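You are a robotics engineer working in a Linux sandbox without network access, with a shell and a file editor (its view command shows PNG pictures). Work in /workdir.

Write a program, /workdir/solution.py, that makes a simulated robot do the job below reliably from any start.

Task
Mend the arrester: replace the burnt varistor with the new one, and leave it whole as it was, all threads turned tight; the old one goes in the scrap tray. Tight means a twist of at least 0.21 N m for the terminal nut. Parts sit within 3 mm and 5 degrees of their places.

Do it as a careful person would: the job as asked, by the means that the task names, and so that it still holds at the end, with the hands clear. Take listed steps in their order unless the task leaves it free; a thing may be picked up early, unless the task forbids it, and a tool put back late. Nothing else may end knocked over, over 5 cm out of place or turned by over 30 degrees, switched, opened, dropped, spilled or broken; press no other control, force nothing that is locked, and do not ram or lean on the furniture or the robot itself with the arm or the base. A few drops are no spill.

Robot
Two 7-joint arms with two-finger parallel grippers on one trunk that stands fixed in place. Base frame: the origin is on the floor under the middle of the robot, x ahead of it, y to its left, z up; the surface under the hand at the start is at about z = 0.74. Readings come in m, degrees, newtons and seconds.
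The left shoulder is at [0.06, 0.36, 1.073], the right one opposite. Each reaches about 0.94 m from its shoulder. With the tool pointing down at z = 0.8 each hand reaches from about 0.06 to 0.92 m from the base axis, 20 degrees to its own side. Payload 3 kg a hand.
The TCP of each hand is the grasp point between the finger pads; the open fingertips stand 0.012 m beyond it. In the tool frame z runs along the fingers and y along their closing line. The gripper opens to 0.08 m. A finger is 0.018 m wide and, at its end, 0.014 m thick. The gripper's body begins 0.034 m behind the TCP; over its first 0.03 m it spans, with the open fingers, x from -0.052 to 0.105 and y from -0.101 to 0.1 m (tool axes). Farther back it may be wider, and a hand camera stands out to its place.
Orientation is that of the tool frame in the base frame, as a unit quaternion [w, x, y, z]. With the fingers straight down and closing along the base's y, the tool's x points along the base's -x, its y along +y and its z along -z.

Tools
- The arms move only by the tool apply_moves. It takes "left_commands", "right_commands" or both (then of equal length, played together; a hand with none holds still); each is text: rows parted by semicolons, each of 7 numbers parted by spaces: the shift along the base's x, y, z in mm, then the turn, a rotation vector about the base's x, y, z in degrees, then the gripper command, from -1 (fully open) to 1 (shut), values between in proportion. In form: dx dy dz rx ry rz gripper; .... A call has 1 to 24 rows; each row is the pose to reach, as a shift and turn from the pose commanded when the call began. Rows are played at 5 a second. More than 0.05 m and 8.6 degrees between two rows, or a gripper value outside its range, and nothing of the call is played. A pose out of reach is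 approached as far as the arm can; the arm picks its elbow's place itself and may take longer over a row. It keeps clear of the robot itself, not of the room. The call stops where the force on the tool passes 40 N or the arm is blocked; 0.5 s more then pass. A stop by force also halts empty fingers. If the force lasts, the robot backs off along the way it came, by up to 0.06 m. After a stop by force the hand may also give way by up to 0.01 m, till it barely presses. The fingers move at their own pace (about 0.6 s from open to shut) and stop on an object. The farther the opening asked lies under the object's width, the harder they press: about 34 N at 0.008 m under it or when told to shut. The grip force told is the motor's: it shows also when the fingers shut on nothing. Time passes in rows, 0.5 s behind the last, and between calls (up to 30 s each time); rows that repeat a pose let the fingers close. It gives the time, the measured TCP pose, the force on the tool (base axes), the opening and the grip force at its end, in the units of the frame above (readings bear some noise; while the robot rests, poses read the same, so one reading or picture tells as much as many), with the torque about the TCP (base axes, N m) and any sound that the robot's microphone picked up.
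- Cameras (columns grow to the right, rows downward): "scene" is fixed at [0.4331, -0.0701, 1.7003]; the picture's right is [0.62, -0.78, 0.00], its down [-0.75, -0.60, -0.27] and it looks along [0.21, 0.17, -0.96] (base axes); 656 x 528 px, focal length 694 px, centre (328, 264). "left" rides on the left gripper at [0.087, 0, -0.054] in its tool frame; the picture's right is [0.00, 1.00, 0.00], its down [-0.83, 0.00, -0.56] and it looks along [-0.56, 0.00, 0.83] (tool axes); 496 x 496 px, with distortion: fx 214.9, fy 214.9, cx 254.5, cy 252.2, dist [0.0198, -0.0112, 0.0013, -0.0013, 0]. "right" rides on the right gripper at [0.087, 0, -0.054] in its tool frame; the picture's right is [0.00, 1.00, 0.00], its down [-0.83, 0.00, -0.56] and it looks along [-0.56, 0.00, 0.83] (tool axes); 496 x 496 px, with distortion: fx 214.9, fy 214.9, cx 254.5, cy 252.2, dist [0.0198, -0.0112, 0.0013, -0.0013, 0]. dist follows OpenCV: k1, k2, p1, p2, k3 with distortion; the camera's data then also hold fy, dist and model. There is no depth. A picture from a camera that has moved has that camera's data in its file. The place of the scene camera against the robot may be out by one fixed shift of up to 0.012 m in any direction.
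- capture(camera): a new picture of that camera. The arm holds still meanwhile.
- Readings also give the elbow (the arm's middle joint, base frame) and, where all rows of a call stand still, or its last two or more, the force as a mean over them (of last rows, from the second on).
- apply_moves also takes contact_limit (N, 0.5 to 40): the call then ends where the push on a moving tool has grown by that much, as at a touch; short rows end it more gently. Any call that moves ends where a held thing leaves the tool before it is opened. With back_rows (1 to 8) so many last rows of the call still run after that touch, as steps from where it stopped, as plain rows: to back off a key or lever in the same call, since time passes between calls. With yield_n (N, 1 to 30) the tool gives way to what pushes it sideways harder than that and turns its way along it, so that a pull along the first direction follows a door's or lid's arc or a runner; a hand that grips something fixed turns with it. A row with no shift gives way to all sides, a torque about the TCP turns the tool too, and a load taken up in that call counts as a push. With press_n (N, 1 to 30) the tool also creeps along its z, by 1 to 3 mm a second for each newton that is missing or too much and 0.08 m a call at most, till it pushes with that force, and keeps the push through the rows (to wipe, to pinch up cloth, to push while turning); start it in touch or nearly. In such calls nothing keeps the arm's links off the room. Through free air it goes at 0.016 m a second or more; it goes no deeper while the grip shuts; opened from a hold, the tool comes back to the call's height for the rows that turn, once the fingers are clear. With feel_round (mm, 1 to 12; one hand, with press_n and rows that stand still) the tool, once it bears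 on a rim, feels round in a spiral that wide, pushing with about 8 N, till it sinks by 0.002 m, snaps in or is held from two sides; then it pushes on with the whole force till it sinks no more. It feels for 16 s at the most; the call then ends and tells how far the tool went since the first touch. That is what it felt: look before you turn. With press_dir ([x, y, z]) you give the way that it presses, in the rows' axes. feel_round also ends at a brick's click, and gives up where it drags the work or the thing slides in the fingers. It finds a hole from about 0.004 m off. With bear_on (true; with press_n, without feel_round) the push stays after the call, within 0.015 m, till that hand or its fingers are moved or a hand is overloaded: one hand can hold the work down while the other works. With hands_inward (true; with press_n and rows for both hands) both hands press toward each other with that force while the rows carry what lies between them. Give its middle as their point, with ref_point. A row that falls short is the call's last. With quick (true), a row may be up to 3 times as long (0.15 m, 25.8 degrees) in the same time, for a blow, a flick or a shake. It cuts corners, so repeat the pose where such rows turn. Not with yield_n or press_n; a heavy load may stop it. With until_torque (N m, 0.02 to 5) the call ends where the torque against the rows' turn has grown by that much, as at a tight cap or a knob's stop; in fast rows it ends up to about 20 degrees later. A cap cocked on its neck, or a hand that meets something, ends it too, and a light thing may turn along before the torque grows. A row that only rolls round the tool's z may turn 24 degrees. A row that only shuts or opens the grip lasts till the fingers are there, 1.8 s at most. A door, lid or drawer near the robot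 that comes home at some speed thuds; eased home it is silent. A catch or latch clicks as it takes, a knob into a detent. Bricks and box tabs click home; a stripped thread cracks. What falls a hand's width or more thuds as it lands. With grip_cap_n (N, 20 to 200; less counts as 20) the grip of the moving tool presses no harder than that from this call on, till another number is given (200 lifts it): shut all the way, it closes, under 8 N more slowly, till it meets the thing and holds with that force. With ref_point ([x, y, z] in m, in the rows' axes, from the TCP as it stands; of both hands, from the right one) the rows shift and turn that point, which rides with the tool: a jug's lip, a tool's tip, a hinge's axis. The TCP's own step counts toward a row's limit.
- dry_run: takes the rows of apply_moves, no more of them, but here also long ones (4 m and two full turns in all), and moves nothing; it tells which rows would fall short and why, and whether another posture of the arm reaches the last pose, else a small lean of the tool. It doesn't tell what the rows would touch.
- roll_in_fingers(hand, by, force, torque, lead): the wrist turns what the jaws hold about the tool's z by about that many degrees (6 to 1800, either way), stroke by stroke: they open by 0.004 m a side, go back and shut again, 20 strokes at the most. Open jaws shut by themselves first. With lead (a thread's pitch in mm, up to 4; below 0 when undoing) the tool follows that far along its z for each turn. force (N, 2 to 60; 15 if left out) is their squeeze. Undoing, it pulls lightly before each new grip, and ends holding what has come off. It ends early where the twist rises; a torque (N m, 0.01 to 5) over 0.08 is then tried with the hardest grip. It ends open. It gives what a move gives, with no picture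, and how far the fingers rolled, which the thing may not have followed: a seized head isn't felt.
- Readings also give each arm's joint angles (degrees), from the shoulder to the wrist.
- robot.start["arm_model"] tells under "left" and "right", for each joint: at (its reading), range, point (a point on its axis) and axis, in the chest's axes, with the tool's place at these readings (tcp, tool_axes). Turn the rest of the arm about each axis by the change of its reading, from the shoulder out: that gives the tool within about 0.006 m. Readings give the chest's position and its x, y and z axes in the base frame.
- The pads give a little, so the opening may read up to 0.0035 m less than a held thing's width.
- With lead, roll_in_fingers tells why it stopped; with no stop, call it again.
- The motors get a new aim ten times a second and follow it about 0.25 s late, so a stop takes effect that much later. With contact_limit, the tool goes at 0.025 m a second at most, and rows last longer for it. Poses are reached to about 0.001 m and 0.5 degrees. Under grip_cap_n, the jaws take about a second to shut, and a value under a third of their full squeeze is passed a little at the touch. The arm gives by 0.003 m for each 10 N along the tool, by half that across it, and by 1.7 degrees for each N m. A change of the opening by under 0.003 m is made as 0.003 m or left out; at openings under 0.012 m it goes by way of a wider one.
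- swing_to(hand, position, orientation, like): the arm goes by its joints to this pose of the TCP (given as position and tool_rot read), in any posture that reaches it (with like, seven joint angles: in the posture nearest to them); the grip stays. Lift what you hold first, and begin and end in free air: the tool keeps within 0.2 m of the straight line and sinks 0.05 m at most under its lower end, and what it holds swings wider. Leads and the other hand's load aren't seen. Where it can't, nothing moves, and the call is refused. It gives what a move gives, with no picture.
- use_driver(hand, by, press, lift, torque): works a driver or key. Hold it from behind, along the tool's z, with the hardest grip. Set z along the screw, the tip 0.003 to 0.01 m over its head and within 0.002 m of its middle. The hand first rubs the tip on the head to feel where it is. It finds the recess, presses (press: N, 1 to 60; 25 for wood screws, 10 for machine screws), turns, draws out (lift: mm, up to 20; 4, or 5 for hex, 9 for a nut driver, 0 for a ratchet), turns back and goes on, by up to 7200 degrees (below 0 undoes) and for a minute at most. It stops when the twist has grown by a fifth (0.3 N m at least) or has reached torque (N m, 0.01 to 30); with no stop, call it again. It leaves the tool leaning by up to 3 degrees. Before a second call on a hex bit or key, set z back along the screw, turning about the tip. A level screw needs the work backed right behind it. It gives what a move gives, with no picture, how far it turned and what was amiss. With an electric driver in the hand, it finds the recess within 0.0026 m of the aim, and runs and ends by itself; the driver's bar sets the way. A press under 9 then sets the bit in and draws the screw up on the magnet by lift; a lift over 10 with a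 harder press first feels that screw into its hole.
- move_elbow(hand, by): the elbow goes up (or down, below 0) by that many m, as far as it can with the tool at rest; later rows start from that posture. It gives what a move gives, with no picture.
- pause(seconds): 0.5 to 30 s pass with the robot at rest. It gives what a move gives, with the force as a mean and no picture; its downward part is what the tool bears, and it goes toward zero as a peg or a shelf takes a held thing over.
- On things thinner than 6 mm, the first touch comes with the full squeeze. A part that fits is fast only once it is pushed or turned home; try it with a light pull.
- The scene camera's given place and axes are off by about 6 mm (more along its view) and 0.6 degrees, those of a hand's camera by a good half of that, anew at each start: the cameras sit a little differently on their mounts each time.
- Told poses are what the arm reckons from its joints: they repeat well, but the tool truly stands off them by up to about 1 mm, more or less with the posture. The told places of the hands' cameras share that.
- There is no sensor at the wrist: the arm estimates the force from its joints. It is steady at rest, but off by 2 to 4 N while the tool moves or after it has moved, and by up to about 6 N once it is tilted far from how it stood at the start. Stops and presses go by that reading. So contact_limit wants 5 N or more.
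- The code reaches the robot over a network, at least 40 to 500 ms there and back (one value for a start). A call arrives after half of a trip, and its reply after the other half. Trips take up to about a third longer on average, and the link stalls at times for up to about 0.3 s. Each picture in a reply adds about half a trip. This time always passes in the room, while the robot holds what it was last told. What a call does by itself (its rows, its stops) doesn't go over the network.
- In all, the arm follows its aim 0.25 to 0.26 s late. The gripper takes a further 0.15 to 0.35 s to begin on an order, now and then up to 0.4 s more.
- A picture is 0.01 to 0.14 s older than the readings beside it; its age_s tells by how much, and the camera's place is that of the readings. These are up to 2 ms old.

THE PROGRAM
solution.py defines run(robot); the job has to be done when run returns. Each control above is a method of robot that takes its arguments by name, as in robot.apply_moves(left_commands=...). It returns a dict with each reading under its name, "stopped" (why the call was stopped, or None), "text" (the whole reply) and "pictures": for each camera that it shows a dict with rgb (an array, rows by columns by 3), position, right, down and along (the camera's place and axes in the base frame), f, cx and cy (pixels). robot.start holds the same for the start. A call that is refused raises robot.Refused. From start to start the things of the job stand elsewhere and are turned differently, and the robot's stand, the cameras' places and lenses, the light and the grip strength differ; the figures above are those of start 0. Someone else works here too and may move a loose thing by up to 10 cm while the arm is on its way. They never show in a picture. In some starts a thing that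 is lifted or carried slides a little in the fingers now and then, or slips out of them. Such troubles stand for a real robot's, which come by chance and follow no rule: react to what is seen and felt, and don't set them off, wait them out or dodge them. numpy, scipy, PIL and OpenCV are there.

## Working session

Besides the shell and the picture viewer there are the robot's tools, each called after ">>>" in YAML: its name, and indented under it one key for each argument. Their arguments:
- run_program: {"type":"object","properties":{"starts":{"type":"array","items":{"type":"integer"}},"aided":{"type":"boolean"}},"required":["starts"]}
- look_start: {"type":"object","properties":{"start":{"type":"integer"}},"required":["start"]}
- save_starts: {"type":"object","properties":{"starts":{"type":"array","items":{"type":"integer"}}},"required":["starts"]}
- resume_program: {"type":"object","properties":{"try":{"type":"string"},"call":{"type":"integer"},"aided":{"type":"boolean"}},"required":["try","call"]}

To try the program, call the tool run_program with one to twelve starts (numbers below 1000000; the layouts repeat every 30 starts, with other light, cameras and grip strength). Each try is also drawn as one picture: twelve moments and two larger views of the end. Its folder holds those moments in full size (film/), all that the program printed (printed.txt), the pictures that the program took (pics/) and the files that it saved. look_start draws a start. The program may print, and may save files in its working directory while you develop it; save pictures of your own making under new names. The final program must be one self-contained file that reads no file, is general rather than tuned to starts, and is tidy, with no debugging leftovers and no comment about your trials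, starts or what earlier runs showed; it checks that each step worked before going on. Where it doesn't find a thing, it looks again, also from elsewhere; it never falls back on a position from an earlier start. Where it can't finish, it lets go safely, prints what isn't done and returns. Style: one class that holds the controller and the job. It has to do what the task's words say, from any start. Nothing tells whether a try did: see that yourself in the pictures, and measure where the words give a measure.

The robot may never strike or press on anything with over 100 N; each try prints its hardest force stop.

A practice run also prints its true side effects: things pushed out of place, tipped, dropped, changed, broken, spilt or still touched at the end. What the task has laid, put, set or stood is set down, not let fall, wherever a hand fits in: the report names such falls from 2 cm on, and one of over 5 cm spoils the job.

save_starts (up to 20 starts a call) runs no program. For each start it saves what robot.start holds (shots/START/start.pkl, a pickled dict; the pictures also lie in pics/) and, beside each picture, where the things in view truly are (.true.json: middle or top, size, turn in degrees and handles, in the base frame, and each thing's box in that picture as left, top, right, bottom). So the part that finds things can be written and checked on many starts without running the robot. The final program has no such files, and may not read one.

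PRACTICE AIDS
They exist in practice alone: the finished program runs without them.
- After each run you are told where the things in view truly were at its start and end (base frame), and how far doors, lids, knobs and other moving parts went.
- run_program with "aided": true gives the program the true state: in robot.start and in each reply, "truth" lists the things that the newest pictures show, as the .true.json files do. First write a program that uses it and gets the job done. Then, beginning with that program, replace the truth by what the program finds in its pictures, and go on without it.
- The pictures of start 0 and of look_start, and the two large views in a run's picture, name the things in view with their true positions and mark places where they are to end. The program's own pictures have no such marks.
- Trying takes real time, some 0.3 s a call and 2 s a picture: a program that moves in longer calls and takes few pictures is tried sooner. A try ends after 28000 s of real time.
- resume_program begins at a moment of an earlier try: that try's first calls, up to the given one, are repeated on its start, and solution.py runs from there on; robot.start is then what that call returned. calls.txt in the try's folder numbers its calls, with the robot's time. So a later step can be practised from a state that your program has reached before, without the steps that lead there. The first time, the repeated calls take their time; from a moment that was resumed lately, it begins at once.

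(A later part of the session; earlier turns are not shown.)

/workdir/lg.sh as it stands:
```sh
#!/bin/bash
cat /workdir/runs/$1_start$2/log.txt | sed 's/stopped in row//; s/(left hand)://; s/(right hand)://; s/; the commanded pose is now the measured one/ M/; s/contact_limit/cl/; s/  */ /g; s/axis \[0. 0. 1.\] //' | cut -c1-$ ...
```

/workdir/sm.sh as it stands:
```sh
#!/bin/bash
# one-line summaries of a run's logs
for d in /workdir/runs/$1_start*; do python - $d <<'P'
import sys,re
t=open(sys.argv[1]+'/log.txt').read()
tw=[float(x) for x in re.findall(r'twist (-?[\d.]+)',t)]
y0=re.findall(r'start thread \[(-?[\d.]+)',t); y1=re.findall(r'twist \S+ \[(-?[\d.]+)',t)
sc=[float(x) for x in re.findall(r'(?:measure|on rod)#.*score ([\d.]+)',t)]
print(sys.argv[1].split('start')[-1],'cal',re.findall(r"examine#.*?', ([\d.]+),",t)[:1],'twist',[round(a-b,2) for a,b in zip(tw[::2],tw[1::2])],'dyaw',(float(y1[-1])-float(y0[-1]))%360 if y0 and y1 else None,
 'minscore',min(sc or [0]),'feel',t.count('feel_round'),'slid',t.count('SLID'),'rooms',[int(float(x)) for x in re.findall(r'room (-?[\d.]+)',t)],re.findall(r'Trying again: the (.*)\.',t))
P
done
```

```bash
cd /workdir && ./lg.sh 034 13 | grep -v 'play {.cl' | tail -n 28 | cut -c1-170; echo ======; ./lg.sh 034 33 | grep -v 'play {.cl' | tail -n 12 | cut -c1-170; ./sm.sh 034 | cut -c1-100
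```

```text
[256 457s] sighting#46 varistor [0.67 0.07] 0.38 err [ 9.8 -3.8 -16. ] tilt 90 yaw 50
[267 473s] examine#50 left varistor [669.8 75.2 762. ] [('85/57', 0.38, -20), ('12/-32', 0.39, -25)] err [ 9.8 -3.8 -4. ] tilt 90 yaw 50
Trying again: the varistor was not where it seemed to be.
[275 488s] sighting#53 varistor [0.67 0.08] 0.26 err [ 10.9 -2.7 -16. ] tilt 90 yaw 50
[281 498s] tray#56 False False [0.724, -0.189, 0.757]
[281 498s] sighting#56 varistor [ 0.7 -0.3] 0.46 err [ 1.1 -327.8 -33. ] tilt 0 yaw -90
[298 527s] examine#60 right varistor [ 701.1 -297.8 751. ] [('92/93', 0.27, -52), ('94/-2', 0.17, -67)] err [ 1.1 -327.8 -32. ] tilt 0 yaw -90
Trying again: the varistor was not where it seemed to be.
[307 544s] sighting#63 varistor [0.67 0.08] 0.25 err [ 10.2 -1.1 -16. ] tilt 90 yaw 50
[313 555s] tray#66 False False [0.724, -0.189, 0.757]
[313 555s] sighting#66 varistor [ 0.61 -0.3 ] 0.35 err [ -85.2 -329.2 -33. ] tilt 0 yaw -90
[319 564s] tray#69 True [0.717, -0.196] [0.724, -0.189, 0.757]
[319 564s] sighting#69 varistor [ 0.56 -0.3 ] 0.58 err [-144.5 -331.5 -33. ] tilt 0 yaw -90
[336 595s] examine#73 right varistor [ 555.5 -301.5 751. ] [('91/178', 0.17, -100), ('89/92', 0.19, -121)] err [-144.5 -331.5 -32. ] tilt 0 yaw -90
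Trying again: the varistor was not where it seemed to be.
[344 609s] sighting#76 varistor [0.67 0.08] 0.27 err [ 11.2 -2.6 -16. ] tilt 90 yaw 50
[350 620s] tray#79 False False [0.724, -0.189, 0.757]
[350 620s] sighting#79 varistor [ 0.67 -0.3 ] 0.39 err [ -29.8 -327.2 -33. ] tilt 0 yaw -90
[367 649s] examine#83 right varistor [ 670.2 -297.2 751. ] [('91/90', 0.26, -55), ('89/1', 0.17, -68)] err [ -29.8 -327.2 -32. ] tilt 0 yaw -90
Trying again: the varistor was not where it seemed to be.
[375 665s] sighting#86 varistor [0.67 0.07] 0.27 err [ 8.6 -3.6 -16. ] tilt 90 yaw 50
[381 676s] tray#89 False False [0.724, -0.189, 0.757]
[381 676s] sighting#89 varistor [ 0.8 -0.3] 0.34 err [ 102.9 -332.5 -33. ] tilt 0 yaw -90
[387 686s] tray#92 True [0.718, -0.195] [0.724, -0.189, 0.757]
[387 686s] sighting#92 varistor [ 0.59 -0.3 ] 0.42 err [-112.5 -330. -33. ] tilt 0 yaw -90
[403 715s] examine#96 right varistor [ 587.5 -300. 751. ] [('91/91', 0.2, -76), ('88/1', 0.17, -82)] err [-112.5 -330. -32. ] tilt 0 yaw -90
Trying again: the varistor was not where it seemed to be.
Giving up: the varistor is nowhere to be seen. Not done: close the arrester, tighten the nut.
======
[7 10s] sighting#3 nut [0.7 0.18] 0.94 err [ -2.8 0.8 -126. ] tilt 0 yaw -90
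[18 23s] examine#7 left nut [700.2 178.6 876. ] [('0/0', 0.8, 677)] err [ 0.2 -1.4 0. ] tilt 0 yaw -90
[18 23s] sighting#7 new varistor [0.59 0.13] 0.99 err [ 2.2 1.2 -1. ] tilt 0 yaw 119
[18 23s] == carry nut arrester -> table
[67 129s] rest at [640. 300. 754. -71. 0. 0.] room 37.0
[71 134s] DROP nut [662. 256. 905. 79. -39. 0.]
[72 136s] SOUND ['heard: thud']
Trying again: the nut slipped out of the fingers.
[83 153s] sighting#10 nut [0.6 0.05] 0.06 err [-128.2 -573.2 1. ] tilt 0 yaw 4
[89 163s] sighting#13 nut [0.6 0.05] 0.0 err [-128.2 -573.2 1. ] tilt 0 yaw 4
[95 172s] sighting#16 nut [0.6 0.05] 0.0 err [-128.2 -573.2 1. ] tilt 0 yaw 4
Giving up: the nut is nowhere to be seen. Not done: open the arrester, scrap the burnt varistor, fit the new varistor, close the arrester, tighten the nut.
104 cal ['0.67'] twist [0.33] dyaw 109.0 minscore 0.65 feel 0 slid 0 rooms [44, 65, 29, 8, 8, 30, 15
13 cal ['0.8'] twist [] dyaw None minscore 0.6 feel 0 slid 0 rooms [26, 48, 28, 17, 12, 7, 7, 27, 24
16 cal ['0.76'] twist [] dyaw None minscore 0.25 feel 0 slid 0 rooms [44, 68, 28, 8, 9, 11, 39, 67, 
19 cal ['0.87'] twist [] dyaw None minscore 0.76 feel 0 slid 0 rooms [24, 46, 10, 48, 87, 67, 15, 36
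22 cal ['0.82'] twist [0.39] dyaw 346.0 minscore 0.75 feel 0 slid 1 rooms [40, 72, 24, 5, 64, 8, 8, 
26 cal ['0.73'] twist [0.33] dyaw 103.0 minscore 0.0 feel 0 slid 0 rooms [26, 59, 28, -2, 8, 8, 16, 
33 cal ['0.8'] twist [] dyaw None minscore 0 feel 0 slid 0 rooms [37] ['nut slipped out of the finge
61 cal ['0.85'] twist [0.49] dyaw 95.0 minscore 0.71 feel 0 slid 0 rooms [37, 63, 72, 15, 23, 22, 15
```

```bash
cd /workdir && wc -l core.py dev.py && sed -n 1,420p core.py
```

```text
 1256 core.py
  148 dev.py
 1404 total
"""Mends the surge arrester.

The nut, the housing and the varistors over the burnt one are parked on the mat, the burnt one goes
into the scrap tray, and the arrester is built up again with the new varistor. All places come from
the hand cameras: colours give the rough place, a fit of each part's outline the exact one.

A pose is [x, y, z, yaw, tilt, roll] in m and degrees; with all angles zero the fingers point down.
A LookupError means that a step has to be tried again, a RuntimeError that the job has to be given up.
"""
from functools import lru_cache
from types import SimpleNamespace

import cv2
import numpy as np
from scipy.ndimage import distance_transform_edt, map_coordinates
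from scipy.optimize import least_squares
from scipy.spatial.distance import cdist
from scipy.spatial.transform import Rotation

TABLE, PLATE_TOP, TRAY_FLOOR, TRAY_RIM, ROD_TOP, ROOM_TOP = 0.74, 0.751, 0.743, 0.775, 0.8762, 1.02
HOUSING_SEAT, STACK_FOOT, NUT_SEAT = 0.764, 0.772, 0.867
LOWEST_GRIP, SHALLOW_HOLD = ROD_TOP - 0.0327, 0.0275
SHEDS, TRAY_HALF = 0.0075 + 0.019 * np.arange(4), (0.065, 0.05)
PITCH, TIGHT, OPENING, NARROW_OPENING, WIDEST = 0.0015, 0.21, 0.019, 0.011, 0.08
UPRIGHT_REACH, TILTED_REACH = 0.777, 0.86
WRIST_RANGE, TILTS = np.array([-185.0, 95.0]), (0.0, -20.0, 20.0, -35.0, 55.0)

UP, LEVEL, DOWN = np.array([0.0, 0.0, 1.0]), np.eye(3), np.diag([-1.0, 1.0, -1.0])
RING = np.stack([np.cos(np.arange(48) * np.pi / 24), np.sin(np.arange(48) * np.pi / 24)], 1)
CORNERS = np.array([[1.0, 1.0], [-1.0, 1.0], [-1.0, -1.0], [1.0, -1.0]])
CELL = 0.0025
CELLS = np.dstack(np.meshgrid(np.arange(0.15, 1.05, CELL), np.arange(-0.5, 0.6, CELL), indexing='ij'))
MAT_HUE = np.array([-0.26, 0.25])


def turned(vector):
    return Rotation.from_rotvec(vector).as_matrix()


def ring(z, radius, at=(0.0, 0.0)):
    return np.c_[RING * radius + at, np.full(len(RING), z)]


def body(points, rims=()):
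    """A convex piece of a model; rims are (points, side) of edges on its upper (1) or lower (-1) face."""
    return SimpleNamespace(points=points, rims=rims, low=points[:, 2].min(), high=points[:, 2].max())


def lathed(profile, rims=()):
    """A convex round piece from its (z, radius) profile and the (z, radius, side) of its rims."""
    return body(np.vstack([ring(z, r) for z, r in profile]), [(ring(z, r), side) for z, r, side in rims])


def project(view, points):
    local = (np.asarray(points) - view.position) @ view.axes
    depth = np.maximum(local[..., 2], 1e-3)
    x, y = np.clip(local[..., 0] / depth, -1.9, 1.9), np.clip(local[..., 1] / depth, -1.9, 1.9)
    k1, k2, p1, p2, k3 = view.dist
    r = np.minimum(x * x + y * y, 3.0)
    gain = 1 + r * (k1 + r * (k2 + r * k3))
    return np.stack([x * gain + 2 * p1 * x * y + p2 * (r + 2 * x * x),
                     y * gain + p1 * (r + 2 * y * y) + 2 * p2 * x * y], -1) * view.focal + view.centre


def altered(thing, **changes):
    return SimpleNamespace(**{**vars(thing), **changes})


def corrected(view, change):
    """The view with its camera shifted and turned by six numbers in its own axes."""
    return altered(view, position=view.position + view.axes @ change[:3], axes=view.axes @ turned(change[3:]))


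def fill(mask, pixels, grow=0):
    hull = np.round(cv2.convexHull(np.float32(pixels)) * 16).astype(np.int32)
    cv2.fillConvexPoly(mask, hull, 1, cv2.LINE_8, 4)
    if grow:
        cv2.polylines(mask, [hull], True, 1, 2 * grow, cv2.LINE_8, 4)
    return mask


def sampled(image, pixels):
    return map_coordinates(image, [pixels[..., 1], pixels[..., 0]], order=1, mode='nearest')


def outline(view, model, origin, axes):
    """Points (model frame) along the visible edges of a model, with their normals in the picture."""
    eye = (view.position - origin) @ axes
    covered = view.hidden.copy()
    points, normals = [np.zeros((0, 3))], [np.zeros((0, 2))]
    for piece in sorted(model, key=lambda b: max(b.low - eye[2], eye[2] - b.high)):
        pixels = project(view, piece.points @ axes.T + origin)
        hull = cv2.convexHull(np.float32(pixels), returnPoints=False)[:, 0]
        loops = [piece.points[hull]] + [rim for rim, side in piece.rims if (eye[2] - rim[0, 2]) * side > 0.01]
        for loop in loops:
            loop = np.vstack([loop, loop[:1]])
            steps = np.diff(project(view, loop @ axes.T + origin), axis=0)
            lengths = np.linalg.norm(steps, axis=1) + 1e-9
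            ends = np.r_[0, np.cumsum(lengths)]
            along = np.linspace(0, ends[-1], int(np.clip(ends[-1] / 2.5, 12, 160)), endpoint=False)
            k = np.minimum(np.searchsorted(ends, along, 'right') - 1, len(steps) - 1)
            spots = loop[k] + (loop[k + 1] - loop[k]) * ((along - ends[k]) / lengths[k])[:, None]
            at = project(view, spots @ axes.T + origin)
            seen = (at > 3).all(1) & (at < np.array(covered.shape[::-1]) - 4).all(1)
            seen &= sampled(covered, at) == 0
            points.append(spots[seen])
            normals.append((steps[k][:, ::-1] * [1, -1] / lengths[k, None])[seen])
        fill(covered, pixels, 1)
    return np.vstack(points), np.vstack(normals)


def edges_near(view, pixels, normals, reach):
    """For each point the offset of the clearest edge along its normal, and that edge's strength."""
    offsets = np.arange(-reach - 1.5, reach + 1.6, 0.5)
    lines = pixels[:, None, None] + normals[:, None, None] * offsets[None, :, None, None] \
        + (normals[:, ::-1] * [1, -1])[:, None, None] * np.array([-1.0, 0.0, 1.0])[None, None, :, None]
    colour = np.stack([sampled(view.rgb[..., c], lines).mean(2) for c in range(3)], -1)
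    slope = np.linalg.norm(colour[:, 4:] - colour[:, :-4], axis=2)
    slope /= np.sqrt(colour[:, 2:-2].mean(2) + 0.05)
    before, here, after = slope[:, :-2], slope[:, 1:-1], slope[:, 2:]
    offsets = offsets[3:-3]
    merit = np.sqrt(here) * ((here >= before) & (here > after)) * np.exp(-0.5 * (offsets / reach) ** 2)
    k, rows = merit.argmax(1), np.arange(len(pixels))
    a, b, c = before[rows, k], here[rows, k], after[rows, k]
    return offsets[k] + 0.25 * (a - c) / np.minimum(a - 2 * b + c, -1e-6), b * (merit[rows, k] > 0)


def align(setting, spread, reaches=(5, 4, 3, 2, 2)):
    """Fits models to the edges in pictures.

    setting(numbers) lists (view, model, origin, axes); spread says how far each number may stray
    from zero. Returns the numbers and, for each point of the outline, whether it lies on an edge.
    """
    spread = np.asarray(spread, float)
    free = np.flatnonzero(spread)
    numbers = np.zeros(len(spread))
    for reach in reaches:
        found = []
        for view, model, origin, axes in setting(numbers):
            points, normals = outline(view, model, origin, axes)
            pixels = project(view, points @ axes.T + origin)
            offset, strength = edges_near(view, pixels, normals, reach)
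            found.append((points, normals, (pixels * normals).sum(1) + np.clip(offset, -reach, reach), strength))
        strength = np.concatenate([f[3] for f in found])
        if len(strength) < 10:
            return numbers, np.zeros(1, bool)

        def misfit(trial):
            return np.concatenate([(project(view, points @ axes.T + origin) * normals).sum(1) - target
                                   for (view, _, origin, axes), (points, normals, target, _)
                                   in zip(setting(trial), found)])

        error, slopes = misfit(numbers), []
        for i in free:
            slopes.append((misfit(numbers + np.eye(len(spread))[i] * 1e-5) - error) / 1e-5)
        slopes, step = np.stack(slopes, 1), np.zeros(len(free))
        clear = np.clip((strength - 0.04) / 0.1, 0, 1)
        for width in np.geomspace(reach, 0.3 * reach, 5):
            weight = clear / (1 + ((error + slopes @ step) / width) ** 2) ** 2
            step = np.linalg.solve(slopes.T * weight @ slopes + np.diag(spread[free] ** -2.0),
                                   -slopes.T * weight @ error - numbers[free] / spread[free] ** 2)
        numbers[free] += step
    return numbers, (np.abs(error + slopes @ step) < 0.9) & (strength > 0.07)


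def hand_mask(view, position, axes, gap):
    """Where the hand's own fingers and body stand in its camera's picture."""
    mask = np.zeros(view.rgb.shape[:2], np.uint8)
    pad = [(0, .012), (.012, .012), (0, -.006), (.016, -.004)]
    shank = [(0, -.006), (.016, -.002), (.029, -.019), (.029, -.036), (.004, -.036)]
    for shape, half in (pad, .009), (shank, .011):
        for side in -1, 1:
            corners = [(x, side * (gap / 2 + y), z) for y, z in shape for x in (-half, half)]
            fill(mask, project(view, np.array(corners) @ axes.T + position), 3)
    mask[int(project(view, axes @ [.02, 0, -.034] + position)[1]) - 8:] = 1
    return mask


def colour_keys(rgb):
    """Sorts the pixels by hue, with the mat as the reference for the colour cast."""
    level = np.log(cv2.GaussianBlur(rgb, (0, 0), 1.0) + 0.02)
    hue = level[..., ::2] - level[..., 1:2]
    mat = np.linalg.norm(hue - MAT_HUE, axis=2) < 0.15
    if mat.mean() > 0.03:
        hue += MAT_HUE - np.median(hue[mat], axis=0)
    red, blue = hue[..., 0], hue[..., 1]
    keys = {'mat': (blue > 0.13) & (blue - red > 0.3) & (blue + red > -0.2), 'red': (red > 0.5) & (blue > -0.35),
            'green': (red < -0.15) & (blue + red < -0.2), 'gold': (blue < -0.25) & (red > -0.1) & (red < 0.5)}
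    keys['grey'] = ~np.any(list(keys.values()), axis=0)
    return keys


def masked(view, things):
    """The view with these convex things, each given by its points, marked as hiding what lies behind."""
    hidden = view.hidden.copy()
    for points in things:
        fill(hidden, project(view, points), 2)
    return altered(view, hidden=hidden)


def news(view, earlier):
    """The view with its colours kept only where it differs from an earlier one from the same place."""
    now, then = (np.log(cv2.GaussianBlur(v.rgb, (0, 0), 1.0) + 0.05) for v in (view, earlier))
    now -= np.median(now - then, axis=(0, 1))
    differs = np.maximum(now - cv2.dilate(then, np.ones((5, 5))), cv2.erode(then, np.ones((5, 5))) - now).max(2) > 0.1
    return altered(view, keys={colour: key & differs for colour, key in view.keys.items()})


def from_above(views, colours, z):
    """Per cell of the level z: the share of the views that show one of these colours, and how many see it."""
    cells = np.dstack([CELLS, np.full(CELLS.shape[:2], z)])
    shown, seen = np.zeros((2, *CELLS.shape[:2]), np.float32)
    for view in views:
        pixels = np.float32(project(view, cells))
        clear = cv2.remap(1 - view.hidden, pixels, None, cv2.INTER_NEAREST)
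        key = np.float32(np.any([view.keys[colour] for colour in colours], axis=0))
        shown += cv2.remap(key, pixels, None, cv2.INTER_LINEAR) * clear
        seen += clear
    return shown / np.maximum(seen, 1), seen


def around(plan, inner, outer):
    """The mean of a plan over a ring about each cell; unseen cells count little, and as zero."""
    share, seen = plan
    steps = np.arange(-int(outer / CELL), int(outer / CELL) + 1) * CELL
    distance = np.hypot(*np.meshgrid(steps, steps))
    kernel, weight = np.float32((distance >= inner) & (distance <= outer)), np.float32(np.maximum(seen, 0.2))
    return cv2.filter2D(share * weight, -1, kernel) / cv2.filter2D(weight, -1, kernel)


def near(xy, radius):
    return np.linalg.norm(CELLS - xy[:2], axis=2) < radius


def depth_within(area):
    """For each cell how far it lies within an area; negative outside it."""
    return (distance_transform_edt(area) - distance_transform_edt(~area)) * CELL


def tool_axes(pose):
    return Rotation.from_euler('ZYX', pose[3:], degrees=True).as_matrix() @ DOWN


def upright(xy, z, yaw):
    return np.array([xy[0], xy[1], z, yaw, 0.0, 0.0])


def heading(vector):
    return np.degrees(np.arctan2(vector[1], vector[0]))


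def rectangle(centre, yaw, half):
    return SimpleNamespace(centre=np.array(centre), axes=turned(UP * np.radians(yaw)), half=np.array(half))


def outside(shape, points):
    """How far points lie outside a level rectangle; negative within it."""
    return (np.abs((points[..., :2] - shape.centre) @ shape.axes[:2, :2]) - shape.half).max(-1)


@lru_cache
def hand_points(gap):
    """Points on the fingers, the gripper's body, its camera and its flange (tool frame)."""
    slabs = [(-.009, .009, gap / 2, gap / 2 + .015, .012), (-.011, .011, gap / 2 + .012, gap / 2 + .029, -.012),
             (-.028, .028, .012, .101, -.034), (-.052, .094, 0, .024, -.045), (-.052, .105, 0, .024, -.06),
             (-.028, .028, .03, .101, -.09)]
    points = [(x, side * y, z) for x0, x1, y0, y1, z in slabs for side in (-1, 1)
              for x in np.linspace(x0, x1, 2 + int((x1 - x0) / .014))
              for y in np.linspace(y0, y1, 2 + int((y1 - y0) / .014))]
    return np.vstack([points] + [ring(z, .05)[::3] for z in (-.1, -.14, -.18, -.22, -.26)])


def shifted(model, z):
    return [body(piece.points + UP * z, [(rim + UP * z, side) for rim, side in piece.rims]) for piece in model]


def new_part(name, seat):
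    """A part's shape, colours and grip, and where it is.

    seat is the height of its foot on the arrester, hold that of the grip over its foot, and tilt the
    hand's tilt for setting it down. While it is held, foot and axes are given in the tool's frame.
    """
    if name == 'nut':
        model = [lathed([(0, .011), (.0033, .011)], [(0, .011, -1), (0, .0055, -1)]),
                 lathed([(.0033, .0156), (.0151, .0156), (.0163, .0125), (.018, .005)],
                        [(.0033, .0156, -1), (.0151, .0156, 1)])]
        kind = dict(radius=.0156, height=.018, width=.031, hold=.0138, colours=['gold'], mark='gold')
    elif name == 'housing':
        model = [lathed([(0, .0215), (.0075, .0215)])]
        model += [lathed([(z, .033), (z + .001, .033), (z + .014, .0215)]) for z in SHEDS]
        model += [lathed([(.08, .0235), (.1015, .0235), (.103, .022)], [(.103, .0051, 1)])]
        kind = dict(radius=.033, height=.103, width=.047, hold=.094, colours=['grey'], mark='grey')
    else:
        rims = [(z, radius, side) for z, side in ((0, -1), (.022, 1)) for radius in (.015, .0055)]
        model = [lathed([(0, .015), (.022, .015)], rims)]
        mark = 'grey' if 'burnt' in name else 'green'
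        kind = dict(radius=.015, height=.022, width=.03, hold=.016, colours=['grey', mark], mark=mark)
    return SimpleNamespace(name=name, seat=seat, model=model, points=np.vstack([piece.points for piece in model]),
                           reversible='varistor' in name, scrap='burnt' in name, place='lost', foot=np.zeros(3),
                           axes=LEVEL, tilt=0.0, wrong_spots=[], **kind)


def box(half, top, rims=()):
    """The model of a box on the table."""
    return [body(np.vstack([np.c_[CORNERS * half, np.full(4, z)] for z in (TABLE, top)]), rims)]


def middle(part):
    return part.foot + part.axes[:, 2] * part.height / 2


def surface(part):
    return part.points @ part.axes.T + part.foot


def attitudes(part):
    """The ways in which a part can rest on level ground: upright, on its side and upside down."""
    headings = np.radians(np.arange(0, 180 if part.reversible else 360, 20))
    lying = [turned(UP * angle) @ turned([0, np.pi / 2, 0]) for angle in headings]
    return [LEVEL] + lying + ([] if part.reversible else [DOWN])


def footing(part, axes, xy, ground):
    """Where the foot of a part is when the part rests on the ground with its middle over xy."""
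    return np.r_[xy - axes[:2, 2] * part.height / 2, ground - (part.points @ axes[2]).min()]


def colour_fit(views, part, foot, axes):
    """How well the colours inside the outline of a part at this pose are the part's own, 0 to 1."""
    own, marks = [], []
    for view in views:
        inside = np.zeros_like(view.hidden)
        for piece in part.model:
            fill(inside, project(view, piece.points @ axes.T + foot))
        inside = inside > view.hidden
        own.extend(np.any([view.keys[colour][inside] for colour in part.colours], axis=0))
        marks.extend(view.keys[part.mark][inside])
    return min(np.mean(own) / 0.6, np.mean(marks) / 0.08, 1.0) if len(own) > 30 else 0.0


def match(views, part, foot, axes, spread, reaches=(5, 4, 3, 2, 2), surroundings=()):
    """Fits a part's outline near a pose.

    spread says how far it may shift and turn and, with six more numbers, how far the camera may.
    The score is the share of the outline that is borne out, the merit also counts its length.
    """
    def placed(numbers):
        turn, half = turned(numbers[3:6]), axes[:, 2] * part.height / 2
        return foot + numbers[:3] + half - turn @ half, turn @ axes

    def setting(numbers):
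        return [(corrected(view, numbers[6:]), [*part.model, *surroundings], *placed(numbers)) for view in views]

    numbers, hits = align(setting, np.r_[spread, np.zeros(12 - len(spread))], reaches)
    score = hits.mean() * colour_fit([corrected(view, numbers[6:]) for view in views], part, *placed(numbers))
    foot, axes = placed(numbers)
    return SimpleNamespace(score=score, merit=(score - 0.45) * len(hits), foot=foot, axes=axes, camera=numbers[6:])


def tilts_and_turns(part, yaw):
    """The tilts at which a hand can take a part, each with no turn or one that brings it nearer to upright."""
    top = part.axes[:, 2]
    lean = np.degrees(np.arctan2(-top @ turned(UP * np.radians(yaw))[:, 0], top[2]))
    goals = [0, 180] if part.reversible else [0] if abs(lean) < 105 else [90, -90]
    errors = [(lean - goal + 180) % 360 - 180 for goal in goals]
    turns = [0.0] + [np.clip(error, -90, 90) for error in errors if 8 < abs(error) < 105 and not part.scrap]
    tilts = [tilt for tilt in TILTS if part.hold < 0.03 or abs(lean + tilt) < 100]
    return [(tilt, turn) for tilt in tilts for turn in turns if min(TILTS) <= tilt + turn <= max(TILTS)]


def grip_pose(part, yaw, tilt, turn):
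    """Where the hand takes a loose part, so that the fingers clear the ground before and after turning it."""
    point, spin = part.foot + part.axes[:, 2] * part.hold, turned(UP * np.radians(yaw))
    later_up = spin @ turned([0, -np.radians(turn), 0]) @ UP
    for up, angle in [(UP, tilt), (later_up, tilt + turn)] * 3:
        point = point + up * max((0.019 if angle else 0.0138) + (surface(part) @ up).min() - point @ up, 0)
    return np.r_[point, yaw, tilt, 0.0]


class Mender:
    def __init__(self, robot):
        self.robot, self.state = robot, robot.start
        self.arms = [self.new_arm('left', 1), self.new_arm('right', -1)]
        self.main = self.arms[0]
        self.nut, self.housing = new_part('nut', NUT_SEAT), new_part('housing', HOUSING_SEAT)
        self.spare = new_part('new varistor', None)
        self.parts = [self.nut, self.housing, self.spare]
        self.axis = self.plate = self.tray = self.first_survey = self.first_views = self.balked = None
        self.mat = self.room = np.full(CELLS.shape[:2], -1.0)
        self.blocked_spots, self.failed_grips = [], []
        self.undone = ['open the arrester', 'scrap the burnt varistor', 'fit the new varistor',
                       'close the arrester', 'tighten the nut']

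    def new_arm(self, side, sign):
        arm = SimpleNamespace(side=side, sign=sign, shoulder=np.array([0.06, 0.36 * sign, 1.073]),
                              grip=-1.0, held=None, span=0.0, calibrated=False)
        arm.aim = self.measured(arm, 0.0)
        picture, axes = self.state['pictures'][side], tool_axes(arm.aim)
        told = Rotation.from_matrix(np.transpose([picture['right'], picture['down'], picture['along']]))
        arm.mount = SimpleNamespace(position=(picture['position'] - arm.aim[:3]) @ axes,
                                    axes=axes.T @ told.as_matrix())
        return arm

    # Moving

    def measured(self, arm, near_yaw):
        w, x, y, z = self.state[arm.side + '_tool_rot']
        angles = (Rotation.from_quat([x, y, z, w]) * Rotation.from_matrix(DOWN)).as_euler('ZYX', degrees=True)
        angles[0] += 360 * round((near_yaw - angles[0]) / 360)
        return np.r_[self.state[arm.side + '_position'], angles]

    def height(self, arm):
        return self.state[arm.side + '_position'][2]

    def gap(self, arm):
        return self.state[arm.side + '_finger_gap']

    def commands(self, arm, rows):
        return {arm.side + '_commands': ';'.join(' '.join(f'{n:.2f}' for n in [*row, arm.grip]) for row in rows)}
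```

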